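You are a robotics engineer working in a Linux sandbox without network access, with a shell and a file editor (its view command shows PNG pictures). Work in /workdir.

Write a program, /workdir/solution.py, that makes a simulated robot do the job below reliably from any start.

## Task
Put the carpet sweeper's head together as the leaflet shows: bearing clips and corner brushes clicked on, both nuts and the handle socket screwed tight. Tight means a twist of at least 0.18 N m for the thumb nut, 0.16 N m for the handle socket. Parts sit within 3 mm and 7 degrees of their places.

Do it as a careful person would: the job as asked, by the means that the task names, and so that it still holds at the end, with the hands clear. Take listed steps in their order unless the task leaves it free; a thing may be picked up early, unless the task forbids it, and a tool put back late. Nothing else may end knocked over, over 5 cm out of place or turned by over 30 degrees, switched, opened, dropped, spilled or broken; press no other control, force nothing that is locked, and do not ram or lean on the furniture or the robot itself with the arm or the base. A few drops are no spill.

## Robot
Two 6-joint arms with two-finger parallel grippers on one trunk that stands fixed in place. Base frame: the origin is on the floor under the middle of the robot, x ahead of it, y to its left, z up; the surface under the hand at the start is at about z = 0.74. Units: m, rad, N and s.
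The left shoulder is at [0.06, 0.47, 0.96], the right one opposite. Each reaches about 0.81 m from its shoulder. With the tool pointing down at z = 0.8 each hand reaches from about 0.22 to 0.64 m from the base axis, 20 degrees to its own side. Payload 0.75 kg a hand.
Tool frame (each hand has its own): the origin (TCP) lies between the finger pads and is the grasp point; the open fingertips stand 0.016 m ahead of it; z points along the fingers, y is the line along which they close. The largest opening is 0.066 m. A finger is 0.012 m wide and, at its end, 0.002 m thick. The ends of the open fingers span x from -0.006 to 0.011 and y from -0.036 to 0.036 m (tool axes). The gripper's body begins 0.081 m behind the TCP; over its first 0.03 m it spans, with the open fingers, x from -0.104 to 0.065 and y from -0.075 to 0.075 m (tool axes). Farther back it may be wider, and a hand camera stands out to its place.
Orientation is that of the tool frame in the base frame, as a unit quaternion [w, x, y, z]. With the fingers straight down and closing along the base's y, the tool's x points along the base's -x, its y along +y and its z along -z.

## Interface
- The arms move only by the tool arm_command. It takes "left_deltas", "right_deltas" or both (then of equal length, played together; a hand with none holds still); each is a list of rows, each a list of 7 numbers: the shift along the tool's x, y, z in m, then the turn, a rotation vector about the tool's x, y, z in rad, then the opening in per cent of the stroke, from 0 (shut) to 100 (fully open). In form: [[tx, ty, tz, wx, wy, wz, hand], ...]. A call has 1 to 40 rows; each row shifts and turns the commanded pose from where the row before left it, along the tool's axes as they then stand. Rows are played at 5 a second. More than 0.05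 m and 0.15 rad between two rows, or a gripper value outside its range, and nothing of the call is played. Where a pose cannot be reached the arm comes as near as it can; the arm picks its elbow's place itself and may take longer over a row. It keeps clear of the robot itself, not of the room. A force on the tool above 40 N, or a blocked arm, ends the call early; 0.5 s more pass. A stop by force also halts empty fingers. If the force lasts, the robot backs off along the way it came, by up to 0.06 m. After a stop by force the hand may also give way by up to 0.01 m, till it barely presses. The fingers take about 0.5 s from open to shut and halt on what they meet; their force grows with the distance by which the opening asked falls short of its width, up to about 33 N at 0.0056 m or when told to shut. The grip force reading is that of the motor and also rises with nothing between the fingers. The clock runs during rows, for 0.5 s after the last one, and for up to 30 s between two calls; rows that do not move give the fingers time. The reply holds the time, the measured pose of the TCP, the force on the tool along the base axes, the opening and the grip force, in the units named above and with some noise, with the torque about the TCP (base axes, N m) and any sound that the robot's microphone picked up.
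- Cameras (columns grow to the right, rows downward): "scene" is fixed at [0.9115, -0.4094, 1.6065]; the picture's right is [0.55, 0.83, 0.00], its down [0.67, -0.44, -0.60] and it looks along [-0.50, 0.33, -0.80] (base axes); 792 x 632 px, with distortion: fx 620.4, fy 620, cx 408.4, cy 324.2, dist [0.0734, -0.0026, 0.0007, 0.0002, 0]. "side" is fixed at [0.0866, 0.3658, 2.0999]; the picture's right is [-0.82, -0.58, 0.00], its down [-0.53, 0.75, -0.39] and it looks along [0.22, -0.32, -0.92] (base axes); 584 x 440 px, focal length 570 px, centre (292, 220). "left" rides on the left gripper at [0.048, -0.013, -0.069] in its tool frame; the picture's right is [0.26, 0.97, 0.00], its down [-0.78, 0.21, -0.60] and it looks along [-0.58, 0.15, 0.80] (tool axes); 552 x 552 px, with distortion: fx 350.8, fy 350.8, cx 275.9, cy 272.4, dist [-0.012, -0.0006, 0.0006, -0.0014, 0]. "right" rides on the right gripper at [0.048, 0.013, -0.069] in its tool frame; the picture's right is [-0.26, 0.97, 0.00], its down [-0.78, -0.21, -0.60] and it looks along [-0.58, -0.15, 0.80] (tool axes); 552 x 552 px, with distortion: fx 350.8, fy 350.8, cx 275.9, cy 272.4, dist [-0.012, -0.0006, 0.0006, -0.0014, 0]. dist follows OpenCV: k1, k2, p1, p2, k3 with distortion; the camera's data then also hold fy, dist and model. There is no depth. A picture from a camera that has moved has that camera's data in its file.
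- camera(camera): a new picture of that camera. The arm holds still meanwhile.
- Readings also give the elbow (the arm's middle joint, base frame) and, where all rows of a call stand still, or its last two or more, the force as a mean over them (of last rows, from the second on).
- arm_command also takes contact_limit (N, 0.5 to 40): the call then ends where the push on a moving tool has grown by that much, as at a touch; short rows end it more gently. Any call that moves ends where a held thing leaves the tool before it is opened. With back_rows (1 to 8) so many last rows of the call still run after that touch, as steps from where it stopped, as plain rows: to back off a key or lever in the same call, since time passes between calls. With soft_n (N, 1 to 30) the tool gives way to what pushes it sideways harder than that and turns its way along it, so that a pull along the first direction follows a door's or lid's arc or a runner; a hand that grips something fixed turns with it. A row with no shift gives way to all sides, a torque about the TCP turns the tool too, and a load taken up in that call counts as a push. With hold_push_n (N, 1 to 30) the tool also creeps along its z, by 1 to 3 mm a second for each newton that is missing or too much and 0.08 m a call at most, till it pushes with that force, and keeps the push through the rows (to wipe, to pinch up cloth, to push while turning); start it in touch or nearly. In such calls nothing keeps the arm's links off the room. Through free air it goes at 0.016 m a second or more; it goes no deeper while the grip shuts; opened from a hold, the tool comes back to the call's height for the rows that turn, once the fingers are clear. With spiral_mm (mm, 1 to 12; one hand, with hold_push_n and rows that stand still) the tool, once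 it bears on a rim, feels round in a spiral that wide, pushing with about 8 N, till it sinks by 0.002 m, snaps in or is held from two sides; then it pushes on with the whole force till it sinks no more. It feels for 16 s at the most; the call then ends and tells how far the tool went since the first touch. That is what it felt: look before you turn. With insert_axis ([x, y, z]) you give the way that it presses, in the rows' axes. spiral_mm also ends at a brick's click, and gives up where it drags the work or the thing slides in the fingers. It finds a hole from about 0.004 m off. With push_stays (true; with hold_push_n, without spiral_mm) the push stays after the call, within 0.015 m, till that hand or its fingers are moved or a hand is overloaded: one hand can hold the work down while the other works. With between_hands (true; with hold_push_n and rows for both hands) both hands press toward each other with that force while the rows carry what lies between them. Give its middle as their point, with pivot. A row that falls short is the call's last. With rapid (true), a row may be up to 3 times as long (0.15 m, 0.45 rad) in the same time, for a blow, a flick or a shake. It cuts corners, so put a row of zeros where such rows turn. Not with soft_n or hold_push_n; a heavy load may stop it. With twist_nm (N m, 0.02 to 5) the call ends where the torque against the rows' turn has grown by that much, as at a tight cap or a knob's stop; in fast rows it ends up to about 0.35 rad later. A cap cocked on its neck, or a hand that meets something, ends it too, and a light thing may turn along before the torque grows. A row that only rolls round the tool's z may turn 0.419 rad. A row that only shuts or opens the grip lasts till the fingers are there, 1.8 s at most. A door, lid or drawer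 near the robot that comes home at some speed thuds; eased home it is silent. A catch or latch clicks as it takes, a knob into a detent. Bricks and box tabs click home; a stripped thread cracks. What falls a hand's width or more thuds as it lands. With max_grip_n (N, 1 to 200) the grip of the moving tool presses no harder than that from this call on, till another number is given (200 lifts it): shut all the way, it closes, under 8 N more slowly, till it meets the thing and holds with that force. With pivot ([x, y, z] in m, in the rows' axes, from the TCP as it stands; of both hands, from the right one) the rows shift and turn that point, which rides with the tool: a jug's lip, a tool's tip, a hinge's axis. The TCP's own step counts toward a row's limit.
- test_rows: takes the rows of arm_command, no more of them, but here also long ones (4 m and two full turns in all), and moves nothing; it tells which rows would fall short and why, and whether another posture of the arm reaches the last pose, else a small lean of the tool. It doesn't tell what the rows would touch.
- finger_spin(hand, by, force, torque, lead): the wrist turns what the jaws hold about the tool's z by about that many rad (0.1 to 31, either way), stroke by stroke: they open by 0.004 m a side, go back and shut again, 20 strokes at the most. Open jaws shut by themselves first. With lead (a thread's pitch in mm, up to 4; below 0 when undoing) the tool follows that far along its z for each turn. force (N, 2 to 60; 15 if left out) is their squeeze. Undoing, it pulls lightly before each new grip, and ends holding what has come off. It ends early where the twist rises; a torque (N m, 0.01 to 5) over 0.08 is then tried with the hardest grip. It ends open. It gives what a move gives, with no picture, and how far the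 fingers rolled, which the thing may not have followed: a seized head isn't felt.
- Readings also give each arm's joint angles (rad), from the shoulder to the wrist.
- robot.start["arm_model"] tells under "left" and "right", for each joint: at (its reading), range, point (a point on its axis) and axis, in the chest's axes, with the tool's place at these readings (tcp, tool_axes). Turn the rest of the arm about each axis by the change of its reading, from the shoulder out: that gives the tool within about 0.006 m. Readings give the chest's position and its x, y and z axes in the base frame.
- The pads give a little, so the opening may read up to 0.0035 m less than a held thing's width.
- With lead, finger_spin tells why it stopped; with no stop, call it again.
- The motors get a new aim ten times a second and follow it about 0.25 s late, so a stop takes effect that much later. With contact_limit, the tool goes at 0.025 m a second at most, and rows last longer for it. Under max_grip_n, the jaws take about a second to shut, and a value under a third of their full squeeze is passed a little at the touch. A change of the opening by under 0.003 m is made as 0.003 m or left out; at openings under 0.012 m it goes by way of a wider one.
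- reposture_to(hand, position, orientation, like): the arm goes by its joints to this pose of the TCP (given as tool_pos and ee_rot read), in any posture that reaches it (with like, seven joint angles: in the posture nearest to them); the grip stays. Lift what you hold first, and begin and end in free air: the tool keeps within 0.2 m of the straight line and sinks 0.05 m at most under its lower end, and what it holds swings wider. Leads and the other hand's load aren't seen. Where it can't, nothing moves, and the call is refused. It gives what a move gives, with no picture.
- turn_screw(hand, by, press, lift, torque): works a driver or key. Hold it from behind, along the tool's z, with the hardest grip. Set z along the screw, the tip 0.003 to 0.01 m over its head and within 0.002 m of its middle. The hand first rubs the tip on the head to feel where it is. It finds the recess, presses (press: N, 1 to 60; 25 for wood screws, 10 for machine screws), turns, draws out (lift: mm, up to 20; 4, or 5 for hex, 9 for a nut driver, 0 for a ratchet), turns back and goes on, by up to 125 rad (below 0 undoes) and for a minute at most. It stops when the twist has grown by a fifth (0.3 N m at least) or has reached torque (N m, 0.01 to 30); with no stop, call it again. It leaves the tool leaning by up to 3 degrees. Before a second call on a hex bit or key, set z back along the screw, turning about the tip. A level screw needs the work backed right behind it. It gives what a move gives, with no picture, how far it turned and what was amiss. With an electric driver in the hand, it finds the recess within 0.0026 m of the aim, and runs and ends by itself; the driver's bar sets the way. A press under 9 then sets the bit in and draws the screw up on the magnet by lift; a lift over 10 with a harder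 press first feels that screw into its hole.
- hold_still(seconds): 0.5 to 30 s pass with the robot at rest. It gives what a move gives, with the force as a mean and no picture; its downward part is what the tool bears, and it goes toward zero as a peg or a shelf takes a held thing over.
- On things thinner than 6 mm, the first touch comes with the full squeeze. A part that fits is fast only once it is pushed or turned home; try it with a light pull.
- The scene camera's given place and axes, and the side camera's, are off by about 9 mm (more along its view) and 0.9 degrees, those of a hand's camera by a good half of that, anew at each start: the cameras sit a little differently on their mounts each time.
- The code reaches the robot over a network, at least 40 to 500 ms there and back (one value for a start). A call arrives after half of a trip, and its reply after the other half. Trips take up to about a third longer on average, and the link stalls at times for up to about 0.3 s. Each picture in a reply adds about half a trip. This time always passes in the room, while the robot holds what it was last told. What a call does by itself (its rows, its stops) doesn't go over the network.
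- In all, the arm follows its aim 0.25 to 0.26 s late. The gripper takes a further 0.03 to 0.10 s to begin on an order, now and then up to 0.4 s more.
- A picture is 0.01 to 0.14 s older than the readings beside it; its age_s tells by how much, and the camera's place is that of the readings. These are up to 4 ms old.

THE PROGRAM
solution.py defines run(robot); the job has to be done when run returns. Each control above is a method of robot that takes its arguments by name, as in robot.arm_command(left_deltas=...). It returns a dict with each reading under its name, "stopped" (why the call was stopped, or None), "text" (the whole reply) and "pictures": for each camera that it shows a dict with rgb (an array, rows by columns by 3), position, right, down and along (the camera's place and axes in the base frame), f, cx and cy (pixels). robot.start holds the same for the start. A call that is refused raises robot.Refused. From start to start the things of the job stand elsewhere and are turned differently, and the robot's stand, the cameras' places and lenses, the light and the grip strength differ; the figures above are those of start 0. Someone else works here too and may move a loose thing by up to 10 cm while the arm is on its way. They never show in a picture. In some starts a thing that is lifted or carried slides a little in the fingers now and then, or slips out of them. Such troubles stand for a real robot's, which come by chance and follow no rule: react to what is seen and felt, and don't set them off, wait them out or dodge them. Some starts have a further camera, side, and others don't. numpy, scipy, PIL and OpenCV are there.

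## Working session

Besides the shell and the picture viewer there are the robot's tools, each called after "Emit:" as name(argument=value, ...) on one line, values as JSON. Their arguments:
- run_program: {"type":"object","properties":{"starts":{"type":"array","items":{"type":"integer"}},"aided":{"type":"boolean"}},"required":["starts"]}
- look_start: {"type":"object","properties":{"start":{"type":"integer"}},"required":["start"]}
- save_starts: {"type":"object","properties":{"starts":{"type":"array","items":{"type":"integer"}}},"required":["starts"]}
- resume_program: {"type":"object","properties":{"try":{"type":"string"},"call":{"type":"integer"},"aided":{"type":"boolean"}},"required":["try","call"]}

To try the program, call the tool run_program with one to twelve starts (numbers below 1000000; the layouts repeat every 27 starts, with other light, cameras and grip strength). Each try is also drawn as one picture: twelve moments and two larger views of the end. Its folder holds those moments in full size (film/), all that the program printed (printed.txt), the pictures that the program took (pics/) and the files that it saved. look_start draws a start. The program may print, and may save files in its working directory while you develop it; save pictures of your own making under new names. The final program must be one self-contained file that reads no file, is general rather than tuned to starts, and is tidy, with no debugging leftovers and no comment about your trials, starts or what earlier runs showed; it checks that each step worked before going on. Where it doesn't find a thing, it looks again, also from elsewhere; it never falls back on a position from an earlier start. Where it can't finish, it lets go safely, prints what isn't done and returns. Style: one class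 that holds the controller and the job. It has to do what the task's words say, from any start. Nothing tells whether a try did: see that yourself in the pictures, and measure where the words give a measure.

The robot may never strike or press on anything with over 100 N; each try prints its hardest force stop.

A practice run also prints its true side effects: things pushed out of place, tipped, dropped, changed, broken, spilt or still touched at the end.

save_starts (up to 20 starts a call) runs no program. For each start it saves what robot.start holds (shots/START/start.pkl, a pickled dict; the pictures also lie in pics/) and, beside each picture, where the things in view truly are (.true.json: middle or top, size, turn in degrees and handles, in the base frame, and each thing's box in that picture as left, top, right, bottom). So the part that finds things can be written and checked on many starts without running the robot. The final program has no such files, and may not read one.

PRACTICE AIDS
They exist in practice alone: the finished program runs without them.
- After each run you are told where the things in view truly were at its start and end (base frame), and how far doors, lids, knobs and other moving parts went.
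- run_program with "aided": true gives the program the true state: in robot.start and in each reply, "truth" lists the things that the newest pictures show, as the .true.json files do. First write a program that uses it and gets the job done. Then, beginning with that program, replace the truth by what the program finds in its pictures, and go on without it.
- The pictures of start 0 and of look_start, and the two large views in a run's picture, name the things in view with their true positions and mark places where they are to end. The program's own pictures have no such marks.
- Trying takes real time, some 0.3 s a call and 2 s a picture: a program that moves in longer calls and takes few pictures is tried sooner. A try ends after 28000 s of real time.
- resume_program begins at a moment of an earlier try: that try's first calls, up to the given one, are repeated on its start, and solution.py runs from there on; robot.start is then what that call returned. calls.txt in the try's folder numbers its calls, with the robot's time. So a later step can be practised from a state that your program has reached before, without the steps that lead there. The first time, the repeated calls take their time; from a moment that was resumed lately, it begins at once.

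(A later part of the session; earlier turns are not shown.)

View /workdir/v/a.png

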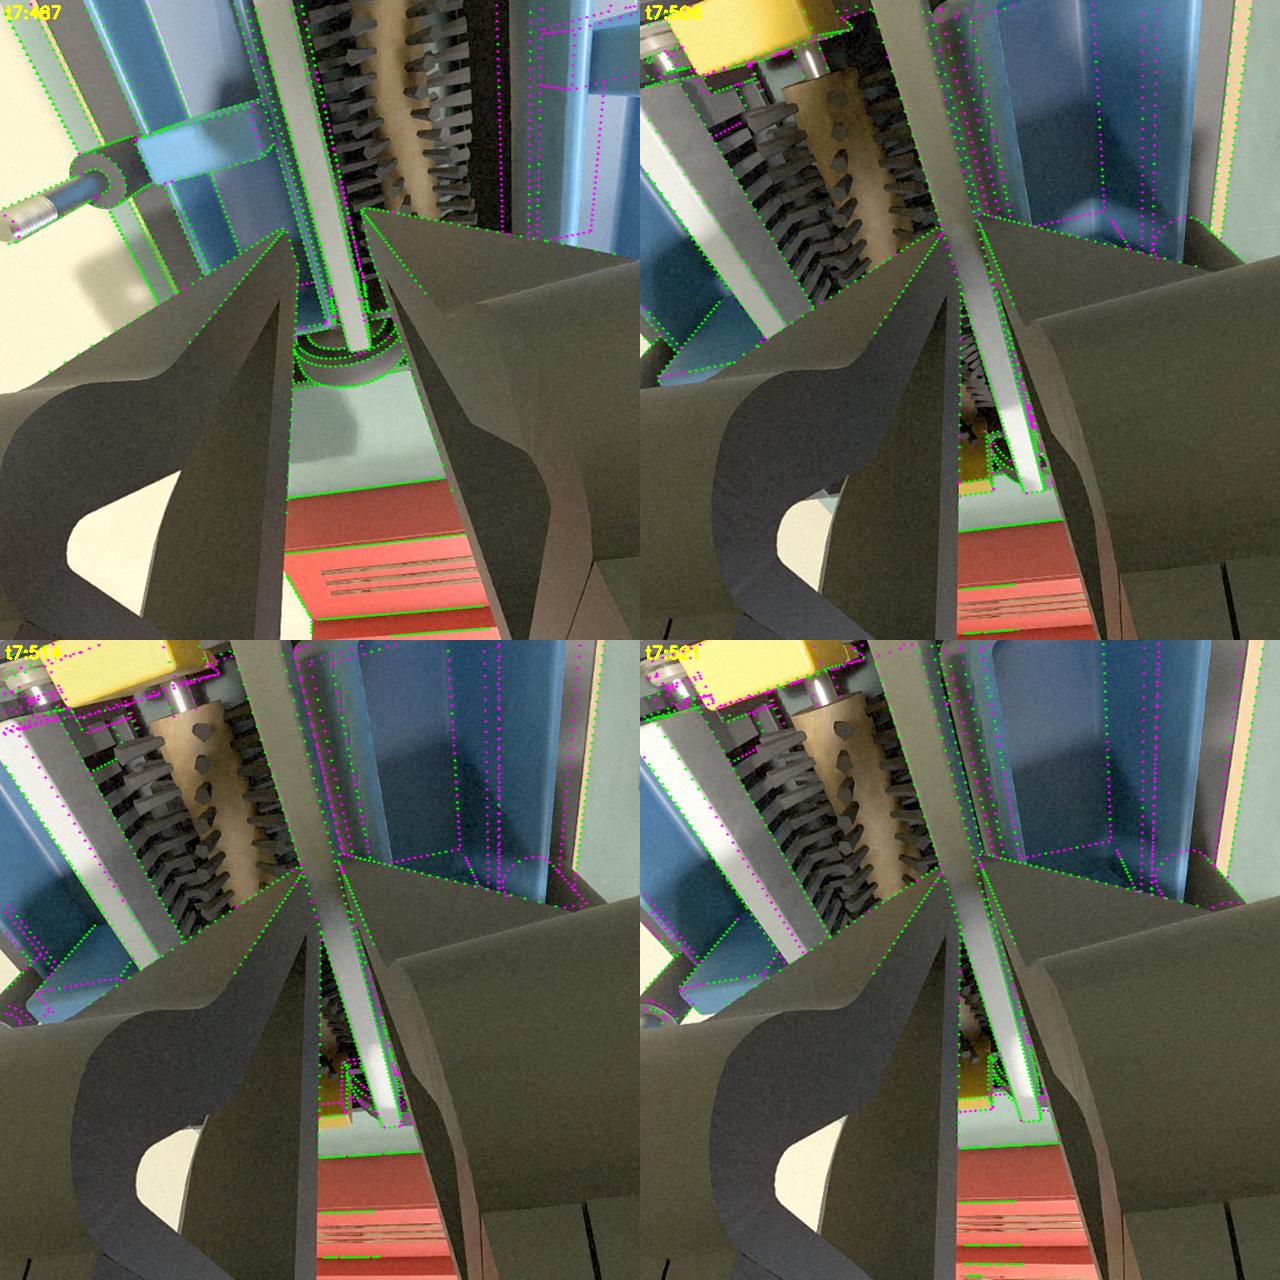

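```bash
cd /workdir; wc -l src/*.py; cat src/work.py
```

```text
   93 src/belief.py
  125 src/detect.py
   71 src/dev.py
    9 src/devlog.py
  136 src/kin.py
  161 src/models.py
  216 src/motion.py
  121 src/plan.py
   71 src/seek.py
  133 src/shapes.py
  186 src/sight.py
   99 src/tracer.py
  179 src/vision.py
  256 src/work.py
 1856 total
from seek import *


class Job(Seek):
    def prepare(self):
        for hand in HANDS:
            self.anchor(hand)
        for hand in HANDS:
            view = self.picture(hand)
            self.find_lens(view, hand)
            self.find_board(view, hand)
        self.seek()
        self.home = self.base.T

    def aim_at(self, hand, target, tolerance, tries=3):
        """Moves and looks till the tool stands at a target that is known the better, the more is seen."""
        for _ in range(tries):
            self.shift(hand, target(), 0.012)
            self.see(hand)
            if math.dist(self.arm[hand].T[:2, 3], target()[:2, 3]) < tolerance and abs((self.arm[hand].T - target())[2, 3]) < 0.001:
                break

    def lose(self, part, why):
        self.belief.attach(part, None)
        part.known, self.missed_at = False, part.T[:3, 3]
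        raise Trouble(f'the {part.kind} {why}')

    def pick(self, part, move):
        hand, planned, self.focus = move.hand, part.T, part
        obstacles = [body for body in self.fixed() if body is not part]
        self.opening[hand] = self.gape(hand, part.T @ move.grip, move.width, obstacles)
        self.travel(hand, self.angles(hand, self.above(hand, part.T @ move.grip, 0.035)))
        self.see(hand)
        if (part.support or 1) < 0.35:
            self.lose(part, 'is not where it was')
        if part.T[:3, 2] @ planned[:3, 2] < 0:
            raise Trouble(f'the {part.kind} lies the other way round')
        self.aim_at(hand, lambda: raised(part.T @ move.grip, 0.012), 0.002, 1)
        self.aim_at(hand, lambda: part.T @ move.grip, 0.001, 2)
        if not -0.005 < self.grip(hand, 0) - move.width < 0.003:
            self.lose(part, 'was missed')
        self.origin = move._replace(goal=part.T, seat=None)
        self.belief.attach(part, self.arm[hand])
        self.centre(part, move.grip)
        self.rise(hand, 0.025, 0.008)

    def centre(self, part, grip):
        """The part lies squarely between the fingers, as in this grip, but may have slid along them."""
        held = part.local @ grip
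        held = pose(held[:3, 3] * [1, 0, 1], rot(np.cross(held[:3, 1], [0, 1, 0])) @ held[:3, :3])
        part.local = held @ inv(grip)
        doubt = spread([0.0015, 0.0002, 0.0015], [0.008, 0.05, 0.012])
        self.belief.reset(part, carried(part.local) @ doubt @ carried(part.local).T)

    def release(self, part, move, parent=None):
        hand = move.hand
        obstacles = [body for body in self.fixed() if body is not part]
        self.belief.attach(part, parent)
        self.belief.loosen(part, spread(0.001, 0.02))
        self.grip(hand, self.gape(hand, self.arm[hand].T, move.width, obstacles, 0.005) or move.width + 0.004)
        self.rise(hand, 0.03, 0.006)
        self.see(hand)

    def put(self, part, move):
        hand = move.hand

        def target(height):
            return raised(move.goal, height) @ inv(part.local)

        self.travel(hand, self.angles(hand, self.above(hand, target(0.025))))
        self.see(hand)
        self.aim_at(hand, lambda: target(0.005), 0.003, 1)
        self.shift(hand, target(-0.0005), 0.003, learn=0)
        self.release(part, move)

    def over(self, part, seat, height):
        """The pose of the tool at which the part that it holds stands so high over a seat of the frame."""
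        return raised(self.frame.T @ seat, height) @ inv(part.local)

    def offsets(self, part, seat):
        """How far each corner of a part stands from its place on a seat, along the frame's axes."""
        return apply(inv(self.frame.T) @ part.T - seat, part.shape.corners)

    def height(self, part, seat):
        return self.offsets(part, seat)[:, 2].max()

    def feel(self, hand, part, seat, start, radius):
        """Lets the part down a little from a height while it circles about its line, so that it finds its way in."""
        share = np.linspace(0, 1, 30)
        spiral = radius * np.minimum(share / 0.4, (1 - share) / 0.1).clip(0, 1) * np.exp(8j * np.pi * share)
        path = [pose([p.real, p.imag, 0]) @ self.over(part, seat, start - 0.005 * s) for p, s in zip(spiral, share)]
        self.go({hand: [self.angles(hand, T) for T in path]}, learn=0)

    def lower(self, hand, part, seat, end):
        """Lets the part down to a height over its seat, bit by bit; False if it stays caught on the way."""
        radii = [0.003, 0.002]
        while (height := self.offsets(part, seat)[:, 2].mean()) > end + 0.001:
            goal = max(height - 0.007, end - 0.002)
            self.shift(hand, self.over(part, seat, goal), 0.004, learn=0)
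            if self.offsets(part, seat)[:, 2].mean() > (height + goal) / 2:
                self.see(hand)
                if self.height(part, seat) < end + 0.002:
                    break
                if not radii:
                    return False
                self.feel(hand, part, seat, self.height(part, seat), radii.pop())
        return True

    def press(self, hand, T, force):
        """Pushes straight down toward T with a force that grows and fades again."""
        ramp = np.array([0.2, 0.4, 0.6, 0.8, 1, 1, 1, 0.5, 0.1])
        self.drive({hand: [self.angles(hand, T)] * len(ramp)}, learn=0, push=force * ramp)

    def insert(self, part, move):
        hand, kind, seat = move.hand, KINDS[part.kind], move.seat
        self.travel(hand, self.angles(hand, self.above(hand, self.over(part, seat, kind.entry + 0.012))))
        self.see(hand)
        self.clicked = False
        for attempt in range(4):
            self.aim_at(hand, lambda: self.over(part, seat, kind.entry + 0.003), 0.0008, 2)
            if part.kind in ('comb', 'hood', 'yoke'):
                self.feel(hand, part, seat, kind.entry + 0.0005, 0.0014 + 0.0005 * attempt)
                self.see(hand)
                if self.height(part, seat) > kind.entry - 0.0012:
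                    continue
            if self.lower(hand, part, seat, 0.002 if part.kind in ('clip', 'brush') else 0):
                break
        else:
            raise Trouble(f'the {part.kind} does not go in')
        if part.kind in ('clip', 'brush'):
            for force in (14, 24, 32):
                if not self.clicked:
                    self.press(hand, self.over(part, seat, 0), force)
            self.see(hand)
        self.release(part, move, self.frame)
        if np.abs(self.offsets(part, seat)[:, 2]).max() > 0.0025:
            raise Trouble(f'the {part.kind} does not sit right')
        part.done = True

    def handles(self, hand, goal):
        """The best pose and opening in which the hand can hold a cradle, both now and with the base at goal."""
        if hand == 'right':
            holds = [(T[:3, 3] * [1, 1, 0] + [0, 0, 0.012], 0, 0.031) for T in KINDS['wheel'].cradles]
        else:
            holds = [(T[:3, 3] * [1, 1, 0] + [0, side * 0.063, 0.004], np.pi / 2, 0.024) for T in KINDS['comb'].cradles for side in BOTH]
        options = [(pose(point, rz(yaw + flip) @ ry(np.pi)) @ pose([-0.0036, 0, -0.016]), width) for point, yaw, width in holds for flip in (0, np.pi)]
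        poses = np.array([T for T, _ in options])
        costs = self.strain(hand, poses, self.base.T) + self.strain(hand, poses, goal) + np.abs(np.abs(poses[:, 1, 3]) - 0.26)
        for i in np.argsort(costs):
            opening = costs[i] < np.inf and self.gape(hand, *options[i], self.fixed(), 0.005)
            if opening:
                return options[i][0], opening
        raise Trouble(f'the {hand} hand finds no hold on the board')

    def drag(self, goal):
        """Slides the board with both hands, till the base stands at goal as seen from it."""
        holds = {hand: self.handles(hand, goal) for hand in HANDS}
        for hand, (T, opening) in holds.items():
            self.opening[hand] = opening
            self.travel(hand, self.angles(hand, self.above(hand, T, 0.04)))
            self.see(hand)
            self.aim_at(hand, lambda: raised(T, 0.02), 0.002, 1)
            self.aim_at(hand, lambda: T, 0.0015, 1)
            self.grip(hand, 0)
            self.tied = True
        first, table = {hand: self.measured(hand) for hand in HANDS}, inv(self.base.T) @ self.room.T
        start, end = inv(self.base.T), inv(goal)
        done = np.eye(4)
        for _ in range(3):
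            rest = end @ inv(done @ start)
            far = math.dist((done @ start)[:3, 3], end[:3, 3])
            if far < 0.003:
                break
            ends = {hand: rest @ fk(hand, self.goal[hand]) for hand in HANDS}
            paths = {hand: [ik(hand, between(fk(hand, self.goal[hand]), ends[hand], share)) for share in eased(int(far / 0.008) + 4)] for hand in HANDS}
            if not self.drive(paths, learn=0):
                break
            done = planar([first[hand][:3, 3] for hand in HANDS], [self.measured(hand)[:3, 3] for hand in HANDS])
        done = planar([first[hand][:3, 3] for hand in HANDS], [self.measured(hand)[:3, 3] for hand in HANDS])
        self.base.local = inv(done @ start)
        self.belief.loosen(self.base, carried(self.base.T) @ spread([0.003, 0.003, 0.001], [0.002, 0.002, 0.008]) @ carried(self.base.T).T)
        for hand in HANDS:
            self.anchor(hand)
        for hand, (T, opening) in holds.items():
            self.grip(hand, opening)
        for hand in HANDS:
            self.rise(hand, 0.05, 0.008)
            self.see(hand)
        self.room.local = level(self.base.T @ table)
        self.tied = False

    def workplace(self):
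        """The pose of the base, as seen from the board, at which the right arm reaches all seats from above."""
        board = inv(self.home)
        y = max(board[1, 3] - 0.175, -0.2)
        x = SHOULDER['right'][0] - 0.08 + math.sqrt(0.565 ** 2 - (y - SHOULDER['right'][1]) ** 2)
        return inv(pose([x, y, 0], rz(min(0, 4 * (x - 0.472)))) @ inv(level(board)) @ board)

    def tidy(self):
        """Moves the parts onto the mat that the board would shove, leave behind or carry out of reach."""
        later = self.workplace()
        for part in sorted(self.standing_parts(), key=lambda part: -part.shape.radius):
            corners = apply(part.T, part.shape.corners)
            over = np.max(np.abs(corners[:, :2] - self.board.shape.middle[:2]) - [0.18, 0.44])
            place = apply(inv(later), part.T[:3, 3])
            cramped = place[0] < 0.275 or apply(inv(self.room.T) @ self.base.T, place)[1] < -0.585
            if over > min(0.3 * part.shape.radius, 0.02) or corners[:, 2].min() < -0.002 or cramped and part.kind != 'comb':
                move = self.plan(part, KINDS[part.kind].seats[0], later)
                self.pick(part, move)
                self.put(part, move)

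    def install(self, name, seat):
        for _ in range(5):
            part = min((part for part in self.parts if part.kind == name and not part.done), key=lambda part: math.dist(part.T[:3, 3], seat[:3, 3]))
            move = self.plan(part, seat)
            self.pick(part, move)
            if move.seat is not None:
                return self.insert(part, move)
            self.put(part, move)

    def recover(self):
        """Puts back what a hand holds, takes the hands clear and finds the parts that have gone astray."""
        self.tied = False
        for hand in HANDS:
            part = self.load(hand)
            if part and self.reply[hand + '_width'] < self.origin.width - 0.005:
                with contextlib.suppress(Trouble):
                    self.lose(part, 'has slipped out')
            elif part:
                self.rise(hand)
                self.put(part, self.origin)
            if self.clearance(hand, self.arm[hand].T, self.width(hand), self.fixed(), 0.008) < 0.008 or self.opening[hand] == 0:
                self.grip(hand, min(OPEN, max(self.opening[hand], self.reply[hand + '_width'] + 0.008)))
                self.rise(hand, 0.03)
        self.seek(self.missed_at)

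    def persist(self, action, *details):
        """Does a step; after a trouble it puts things in order and tries anew."""
        for attempt in range(6):
            try:
                if attempt:
                    self.recover()
                return action(*details)
            except Trouble as trouble:
                print(f'Setback: {trouble}.')
        raise Trouble('too many setbacks')

    def steps(self):
        self.missed_at = None
        yield self.prepare,
        yield self.tidy,
        yield lambda: self.drag(self.workplace()),
        for name, kind in KINDS.items():
            for seat in kind.seats:
                yield self.install, name, seat
        yield lambda: self.drag(self.home),
```

```bash
cd /workdir; cat src/motion.py src/sight.py
```

```text
import collections
import contextlib
from sight import *

OPEN = 0.066
COMPLIANCE = np.array([3.5, 3.55, 2, 9, 6, 9]) / 1000
Move = collections.namedtuple('Move', 'hand grip width goal seat')


class Trouble(Exception):
    """A step didn't go as planned."""


def lag(hand, q, way):
    """How far ahead of its reading each soft joint has to be aimed while it turns the given way."""
    load = loads(hand, q)
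    friction = np.array([2, 8, 5.5, 2, 2, 2.8]) + np.abs(load) * [0, 1.9, 0, 5, 7, 0]
    return (way * friction - load * [0, 3.55, 2, 9, 6, 0]) / 1000


def between(A, B, share):
    return pose(A[:3, 3] + share * (B[:3, 3] - A[:3, 3]), A[:3, :3] @ rot(share * gap(A, B)[3:]))


def raised(T, height):
    return pose([0, 0, height]) @ T


def eased(count):
    """Shares of a way, row by row, that begin and end gently."""
    speed = np.minimum(np.minimum(np.arange(1, count + 1) / 2, (np.arange(count, 0, -1) / 3.5) ** 1.5), 1)
    return np.cumsum(speed) / speed.sum()


class Motion(Sight):
    def __init__(self, robot):
        super().__init__(robot)
        self.aim, self.goal, self.way, self.trim = {}, {}, {}, {}
        self.tied = False
        self.opening = {hand: self.reply[hand + '_width'] for hand in HANDS}

    def anchor(self, hand):
        """Gives the arm an aim that is known exactly, and at which it stays where it is."""
        q = self.arm[hand].q
        aim = q + lag(hand, q, 0)
        T = fk(hand, aim)
        turn = np.roll(Rotation.from_matrix(T[:3, :3]).as_quat(), 1)
        self.take(self.robot.reposture_to(hand=hand, position=T[:3, 3].tolist(), orientation=turn.tolist()))
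        self.aim[hand], self.goal[hand], self.way[hand], self.trim[hand] = aim, q, np.zeros(6), np.zeros(6)

    def send(self, aims, **options):
        """Plays rows of joint aims, split up where they are too long. True if nothing stopped them."""
        steps, last = [], {hand: self.aim[hand] for hand in aims}
        for row in zip(*aims.values()):
            row = dict(zip(aims, row))
            sizes = [np.linalg.norm(gap(fk(hand, last[hand]), fk(hand, row[hand])).reshape(2, 3), axis=1) for hand in aims]
            count = int(np.max(np.array(sizes) / [0.047, 0.14])) + 1
            steps += [{hand: last[hand] + (row[hand] - last[hand]) * (i + 1) / count for hand in aims} for i in range(count)]
            last = row
        for first in range(0, len(steps), 40):
            rows = {hand + '_deltas': [] for hand in aims}
            for step in steps[first:first + 40]:
                for hand, q in step.items():
                    row = gap(fk(hand, self.aim[hand]), fk(hand, q)).tolist()
                    rows[hand + '_deltas'].append(row + [min(100.0, 100 * self.opening[hand] / OPEN)])
                    self.aim[hand] = q
            reply = self.take(self.robot.arm_command(**rows, **options))
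            if reply['stopped'] or 'now the measured' in reply['text']:
                for hand in aims:
                    self.anchor(hand)
                return False
        return True

    def standing(self, hand):
        """The joint readings, but for the small wobble of the tool about its point."""
        return ik(hand, pose(self.measured(hand)[:3, 3], fk(hand, self.goal[hand])[:3, :3]))

    def drive(self, paths, learn=0.6, push=0.0, **options):
        """Takes the joints' readings along paths, aiming ahead by what they lag, and by a downward push in N."""
        aims = {}
        for hand, path in paths.items():
            q, aims[hand] = self.standing(hand), []
            for goal, force in zip(path, np.broadcast_to(push, len(path))):
                self.trim[hand] *= math.exp(-np.linalg.norm(goal - q) / 0.3)
                self.way[hand] += (np.sign(goal - q) - self.way[hand]) * (1 - np.exp(-np.abs(goal - q) / 0.001))
                aims[hand].append(goal + lag(hand, goal, self.way[hand]) + self.trim[hand] - force * COMPLIANCE * jacobian(hand, goal)[2])
                q = self.goal[hand] = goal
        if not self.send(aims, **options):
            return False
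        for hand, path in paths.items():
            self.trim[hand] += learn * np.clip(path[-1] - self.standing(hand), -0.01, 0.01)
        return True

    def angles(self, hand, T):
        q = self.arm[hand].angles(T)
        if not reaches(hand, fk(hand, q), -0.003):
            raise Trouble(f'the {hand} arm does not reach')
        return q

    def line(self, hand, T, step=0.02):
        """Joint path along a straight line to T."""
        start, end = fk(hand, self.standing(hand)), fk(hand, self.angles(hand, T))
        size = np.linalg.norm(gap(start, end).reshape(2, 3), axis=1) / [step, 6 * step]
        count = int(size.max() + min(2.5, 1.5 * size.max())) + 1
        return [ik(hand, between(start, end, share)) for share in eased(count)]

    def go(self, paths, **options):
        """Drives along paths that ought to be free."""
        if not self.drive(paths, **options):
            raise Trouble(self.reply['stopped'] or 'an arm fell short')

    def shift(self, hand, T, step=0.02, **options):
        self.go({hand: self.line(hand, T, step)}, **options)

    def grip(self, hand, opening, **options):
        """Opens or shuts the fingers, and gives their width."""
        if abs(opening - self.opening[hand]) > 0.001:
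            self.opening[hand] = opening
            self.send({hand: [self.aim[hand]]}, **options)
        return self.reply[hand + '_width']

    def load(self, hand):
        return next((part for part in self.parts if part.parent is self.arm[hand]), None)

    def clearance(self, hand, T, opening, obstacles, most=0.02, load=None):
        """How near to the obstacles the hand and its load would be at T; without an opening, all but the fingers."""
        moving = [Body('', T @ pose([0, side * opening / 2, 0]), shape=SHAPES[side]) for side in BOTH if opening is not None]
        moving += [Body('', T @ body.local, shape=body.shape) for body in (self.palm[hand], load) if body]
        return min(a.apart(b, most) for a in moving for b in obstacles)

    def around(self, hand):
        """All that the hand could run into."""
        return [body for body in self.bodies() if body.parent is not self.arm[hand]]

    def fixed(self):
        """All that doesn't move with the hands."""
        return [body for body in self.bodies() if body.parent not in self.arm.values()]

    def width(self, hand):
        return max(self.opening[hand], self.reply[hand + '_width'])

    def above(self, hand, T, least=0.0):
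        """The lowest pose over T at which the hand and its load are clear of everything."""
        for height in np.arange(least, 0.12, 0.005):
            if self.clearance(hand, raised(T, height), self.width(hand), self.fixed(), 0.01, self.load(hand)) >= 0.01:
                return raised(T, height)
        return raised(T, 0.05)

    def rise(self, hand, least=0.02, step=0.012):
        T = self.above(hand, self.arm[hand].T, least)
        while not reaches(hand, fk(hand, self.arm[hand].angles(T)), -0.003) and T[2, 3] > self.arm[hand].T[2, 3]:
            T = raised(T, -0.005)
        self.shift(hand, T, step, learn=0)

    def route(self, hand, goal):
        """A joint path to the goal that goes up, across and down, as low as is safe."""
        arm, start, load = self.arm[hand], self.standing(hand), self.load(hand)
        obstacles, mat = self.around(hand), inv(self.base.T)[2, 3]

        def over(q, height, inward):
            T = fk(hand, q)
            T = raised(T, max(0, mat + height - T[2, 3]))
            T[:2, 3] += inward * (SHOULDER[hand][:2] * [6, 0.55] - T[:2, 3])
            wrist = T[:3, 3] - HAND * T[:3, 2] - SHOULDER[hand]
            T[:2, 3] -= unit(wrist[:2]) * max(0, math.hypot(*wrist[:2]) - math.sqrt(max(0.595 ** 2 - wrist[2] ** 2, 0)))
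            return ik(hand, T)

        def room(q):
            return self.clearance(hand, self.base.T @ fk(hand, arm.bent(q)), self.width(hand), obstacles, load=load)

        near = min(room(start), room(goal), 0.02) - 0.003
        for spare, inward, height in itertools.product((0.02, 0.004), (0, 0.3, 0.8), (0, 0.08, 0.11, 0.14, 0.18, 0.23, 0.29)):
            corners = start, over(start, height, 0), over(start, height, inward), over(goal, height, inward), over(goal, height, 0), goal
            if np.isnan(corners).any():
                continue
            path = np.vstack([np.linspace(a, b, int(np.abs(b - a).max() / 0.03) + 2)[1:] for a, b in zip(corners, corners[1:])])
            path = np.vstack([start, path])
            poses = [fk(hand, q) for q in path]
            sizes = np.array([np.linalg.norm(gap(a, b).reshape(2, 3), axis=1) for a, b in zip(poses, poses[1:])])
            time = np.concatenate([[0], np.cumsum((sizes / [0.036, 0.125]).max(1) + 1e-6)])
            path = np.column_stack([np.interp(eased(int(time[-1]) + 3) * time[-1], time, joint) for joint in path.T])
            ends = np.array([min(math.dist(fk(hand, q)[:2, 3], T[:2, 3]) for T in (poses[0], poses[-1])) for q in path])
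            if all(room(path[i]) >= min(near + 0.5 * ends[i], spare) for i in self.rng.permutation(len(path))):
                return path
        raise Trouble(f'no free way for the {hand} arm')

    def travel(self, hand, goal):
        """Moves through free air to joint readings, with the other arm out of the way."""
        other = HANDS[hand == 'right']
        if abs(self.measured(other)[1, 3] - fk(hand, goal)[1, 3]) < 0.4 and not self.tied:
            self.park(other)
        self.go({hand: self.route(hand, goal)}, learn=0.3)

    def park(self, hand):
        side = 1 if hand == 'left' else -1
        goal = ik(hand, pose([0.36, side * 0.47, 0.99], ry(np.pi)))
        if np.abs(goal - self.arm[hand].q).max() > 0.1:
            self.go({hand: self.route(hand, goal)}, learn=0.3)

    def viewpoint(self, hand, point, distance, along):
        """Joint readings from which the hand's camera sees a point from about this far along this line, after their cost."""
        count, arm = 3000, self.arm[hand]
        line = unit(along + self.rng.normal(size=(count, 3)) * self.rng.choice([0.03, 0.15, 0.4], (count, 1)))
        far = distance * np.exp(np.abs(self.rng.normal(size=count)) * self.rng.choice([-0.08, 0.15, 0.4], count))
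        across = unit(np.cross(line, self.rng.normal(size=(count, 3))))
        T = np.tile(np.eye(4), (count, 1, 1))
        T[:, :3, :3], T[:, :3, 3] = np.stack([across, np.cross(line, across), line], -1) @ rx(-0.2), point - line * far[:, None]
        T = T @ inv(self.lens[hand].local)
        read = inv(self.base.T) @ T
        cost = 6 * (1 - line @ along) + 3 * np.log(far / distance) ** 2 + 0.2 * (1 + T[:, 2, 2])
        cost += 0.06 * np.linalg.norm(ik(hand, read) - arm.q, axis=1)
        cost[~reaches(hand, read, 0.014) | (T[:, 2, 2] > -0.35) | ((read[:, 0, 3] < 0.26) & (read[:, 2, 3] < 0.93))] = np.inf
        for i in np.argsort(cost)[:300]:
            if cost[i] < np.inf and self.clearance(hand, T[i], OPEN, self.fixed(), 0.03) >= 0.03:
                return cost[i], hand, arm.angles(T[i])
        return np.inf, hand, None
from scipy.spatial.transform import Rotation
from belief import *
from vision import *
from models import *
from detect import *

HANDS = ('right', 'left')
LENS = {hand: pose([0.0478, s * 0.0128, -0.0692], rot(rotvec(np.array(
    [[-s * 0.2557, 0.9667, 0], [-0.776, -s * 0.205, -0.5966], [-0.5766, -s * 0.1535, 0.8025]]).T)))
    for hand, s in zip(HANDS, (1, -1))}


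class Sight:
    def __init__(self, robot):
        self.robot, self.reply, self.belief = robot, robot.start, Belief()
        self.clicked, self.focus = False, None
        self.rng = np.random.default_rng(0)
        reset = self.belief.reset
        self.board = Body('board', np.eye(4), shape=SHAPES['board'])
        place = pose([-0.56, 0.025, -0.748])
        vague = spread([0.07, 0.07, 0.006], [0.003, 0.003, 0.05])
        self.base = reset(Body('base', place), carried(place) @ vague @ carried(place).T)
        self.room = Body('room', np.eye(4), shape=SHAPES['room'])
        self.platform = Body('platform', np.eye(4), self.base, SHAPES['platform'])
        self.frame = reset(Body('frame', np.eye(4), shape=SHAPES['frame']), spread([7e-4, 7e-4, 2e-4], [0.001, 0.001, 0.005]))
        self.arm, self.lens, self.palm, self.fingers = {}, {}, {}, {}
        self.parts = [reset(Part(name), spread(0.1, 1)) for name, kind in KINDS.items() for _ in kind.seats]
        for hand in HANDS:
            arm = self.arm[hand] = reset(Arm(hand, self.base, ik(hand, self.measured(hand))), Arm.DOUBT)
            self.lens[hand] = reset(Body('lens', LENS[hand], arm), spread([0.0035, 0.0035, 0.006], 0.006))
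            self.palm[hand] = Body('palm', np.eye(4), arm, SHAPES['palm'])
            self.fingers[hand] = [Body('finger', np.eye(4), arm, SHAPES[side]) for side in BOTH]
        self.take(robot.start)

    def measured(self, hand):
        return pose(self.reply[hand + '_tool_pos'], quat_matrix(self.reply[hand + '_ee_rot']))

    def take(self, reply):
        """Takes in the readings of a reply."""
        self.reply = reply
        self.clicked |= any(sound in reply['text'].partition('heard:')[2] for sound in ('snap', 'click'))
        for hand in HANDS:
            self.belief.move(self.arm[hand], ik(hand, self.measured(hand)))
            for finger, side in zip(self.fingers[hand], BOTH):
                finger.local = pose([0, side * reply[hand + '_width'] / 2, 0])
        return reply

    def bodies(self):
        hands = [body for hand in HANDS for body in (*self.fingers[hand], self.palm[hand])]
        return [self.board, self.frame, *(part for part in self.parts if part.known), *hands, self.room, self.platform]

    def picture(self, hand):
        return View(self.robot.camera(camera=hand)['pictures'][hand], self.lens[hand])

    def align(self, view, body, least=0.3, slack=None):
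        """Corrects the belief by the body's edges, if enough of them are found; gives their share.

        With slack, the body may have been moved by about that much, if that fits clearly better.
        """
        J, others = self.belief.jacobian(body, view.lens), [b for b in self.bodies() if b is not body]
        before = J @ self.belief.P @ J.T + spread(1.5e-4, 0.001)
        step, after, support = view.fit(body, others, before)
        if slack is not None and support is not None:
            moved = view.fit(body, others, before + slack)
            if (moved[2] or 0) > max(support + 0.04, least):
                self.belief.loosen(body, slack)
                before, (step, after, support) = before + slack, moved
        if support is not None and support > least:
            self.belief.update(J, before, step, after)
        return support

    def find_lens(self, view, hand):
        """Finds how the camera sits on its mount from the outline of the fingers."""
        shifts = np.mgrid[-12:12.1:1.5, -12:12.1:1.5, -18:18.1:3].reshape(3, -1).T / 1000
        grey, score = cv2.GaussianBlur(view.hue[..., 2], (0, 0), 1.5), 0
        for finger in self.fingers[hand]:
            edges = Edges(view, finger.shape, finger.T, self.fingers[hand], most=60)
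            out = edges.normal * np.diff((edges.sides() != DARK) * 1.0, axis=0).T
            uv = view.pixels(edges.X - shifts[:, None])
            score += np.clip(sample(grey, uv + 4 * out) - sample(grey, uv - 4 * out), -0.2, 0.4).sum(1)
        J = self.belief.jacobian(view.lens, self.arm[hand])[:3]
        self.belief.measure(J, shifts[score.argmax()], np.diag([0.002, 0.002, 0.003]) ** 2)
        return all((self.align(view, finger) or 0) > 0.4 for finger in self.fingers[hand])

    def find_board(self, view, hand):
        """Finds the board by the colours of its mat and of the frame, wherever it may lie."""
        uv = view.grid(14)
        uv = uv[np.isinf(view.cast(self.fingers[hand], view.rays(uv))[0])]
        like = np.exp(likeness(sample(view.hue, uv)[:, None], np.arange(12)))
        shares = np.full((3, 12), 0.02)
        shares[0, [TABLE, DARK, MAT]], shares[1, MAT], shares[2, [DARK, MAT]] = (0.6, 0.2, 0.003), 0.8, (0.7, 0.1)
        worth = np.log(like @ shares.T / like.sum(1, keepdims=True) + 0.01)
        J = self.belief.jacobian(self.board, view.lens)
        doubt = J @ self.belief.P @ J.T
        centre, width, rays, eye = np.zeros(6), 2 * doubt, view.rays(uv), view.T[:3, 3]
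        for count in (1500, 600) + (300,) * 8:
            steps = self.rng.multivariate_normal(centre, width, count)
            R = Rotation.from_rotvec(steps[:, 3:]).as_matrix()
            d, e = rays @ R, (eye - steps[:, None, :3]) @ R
            mat, top = (np.abs(e[..., :2] + d[..., :2] * (z - e[..., 2:]) / np.minimum(d[..., 2:], -0.01) - [x, 0])
                        for x, z in ((-0.06, 0), (0, 0.025)))
            area = np.where((top < (0.098, 0.107)).all(2), 2, (mat < (0.18, 0.44)).all(2))
            score = worth[np.arange(len(uv)), area].sum(1) / 6 - ((steps @ np.linalg.inv(doubt)) * steps).sum(1) / 2
            best = steps[np.argsort(-score)[:40]]
            centre, width = best.mean(0), 1.3 * np.cov(best.T) + 0.1 * width
        self.belief.measure(J, centre, spread(0.006, 0.02))
        return min(self.align(view, self.board) or 0, self.align(view, self.frame) or 0) > 0.35

    def see(self, hand):
        """Takes a picture and corrects the belief by all that it shows."""
        view = self.picture(hand)
        if self.reply[hand + '_width'] > 0.02:
            for finger in self.fingers[hand]:
                self.align(view, finger, 0.45)
        vague = np.trace(self.belief.doubt(view.lens)[3:, 3:]) > 0.02 ** 2
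        support = self.align(view, self.board, 0.4)
        if vague and (support or 1) <= 0.4:
            self.find_board(view, hand)
        self.align(view, self.frame, 0.4)
        for part in sorted((part for part in self.parts if part.known), key=lambda part: -part.shape.radius):
            self.belief.loosen(part, spread(5e-5, 5e-4))
            self.track(view, part)
        return view

    def track(self, view, part):
        """Follows a part in a view. The socket's seams tell which way round it lies."""
        slack = None
        if part.parent in self.arm.values():
            slack = carried(part.local) @ spread([0.003, 2e-4, 0.003], [0.01, 0.12, 0.01]) @ carried(part.local).T
        elif part is self.focus:
            slack = spread([0.003, 0.003, 0.001], [0.03, 0.03, 0.08], part.T)
        part.support = self.align(view, part, 0.4, slack)
        if (part.support or 0) > 0.4 and not part.parent:
            self.settle(part)
            if part.kind == 'socket':
                turned = part.T @ pose(R=rx(np.pi))
                part.sense += view.seams(part.T) - view.seams(turned)
                if part.sense < 0:
                    part.local, part.sense = turned, -part.sense
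                    self.belief.reset(part, spread(0.001, 0.02))

    def settle(self, part):
        """A part that seems to lie about flat on the mat or on the table does lie flat there."""
        flat = lying_flat(part.kind, part.T, 0.0025)
        if flat is not None:
            rows = np.kron(np.eye(2), flat[:3, :3])[2:5]
            self.belief.measure(rows @ self.belief.jacobian(part), rows @ gap(part.T, flat), np.diag([2e-4, 0.004, 0.004]) ** 2)

    def adopt(self, part, T, view, doubt=0.002):
        """Takes the part to lie at T, where the view shows it."""
        part.parent, part.local, part.known, part.sense = None, T, True, 0.0
        self.belief.reset(part, spread(doubt, min(25, 1 / part.shape.radius) * doubt))
        self.settle(part)
        self.track(view, part)

    def choose(self, pool, lost):
        """Gives each lost part the best of the pool's poses that no other part takes up."""
        chosen = {}
        for grade, kind, T in sorted(pool, key=lambda entry: -entry[0]):
            part = next((part for part in lost if part.kind == kind and part not in chosen), None)
            body = Body(kind, T, shape=SHAPES[kind])
            taken = [other for _, other in chosen.values()] + [other for other in self.parts if other.known]
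            if part and grade > 0.75 and not any(body.overlaps(other) for other in taken):
                chosen[part] = grade, body
        return chosen

    def within(self, P, anywhere):
        """Whether points are over the table where parts are laid out, or anywhere over it."""
        mat = np.abs(P[..., :2] - [-0.06, 0])
        P = apply(inv(self.room.T), P)
        table = (P[..., 0] > -0.29) & (P[..., 0] < np.where(anywhere & (np.abs(P[..., 1]) > 0.27), 0.3, 0.132)) & (P[..., 1] > -0.66) & (P[..., 1] < (0.66 if anywhere else 0.46))
        return table | np.all(mat < [0.19, 0.45], axis=-1)

    def stock(self, view, pool, lost, anywhere):
        """Adds to the pool where the view may show the lost parts, the large ones first."""
        for large in (True, False):
            kinds = {part.kind for part in lost if (part.shape.radius > 0.04 or part.kind == 'wheel') == large}
            if kinds:
                found = [body for _, body in self.choose(pool, lost).values() if body.kind not in kinds and not large]
                search = Search(view, self.bodies() + found)
                for kind in sorted(kinds):
                    for cradle in (T for T in KINDS[kind].cradles if view.shows(view.project(T[:3, 3]))):
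                        grade, T = search.grade(kind, cradle)
                        pool += [(grade + 0.3, kind, cradle)] * int(grade > 0.7 and math.dist(T[:3, 3], cradle[:3, 3]) < 0.005)
                    if anywhere or not KINDS[kind].cradles:
                        pool += [(grade, kind, T) for grade, T in search.find(kind, lambda P: self.within(P, anywhere))]
```

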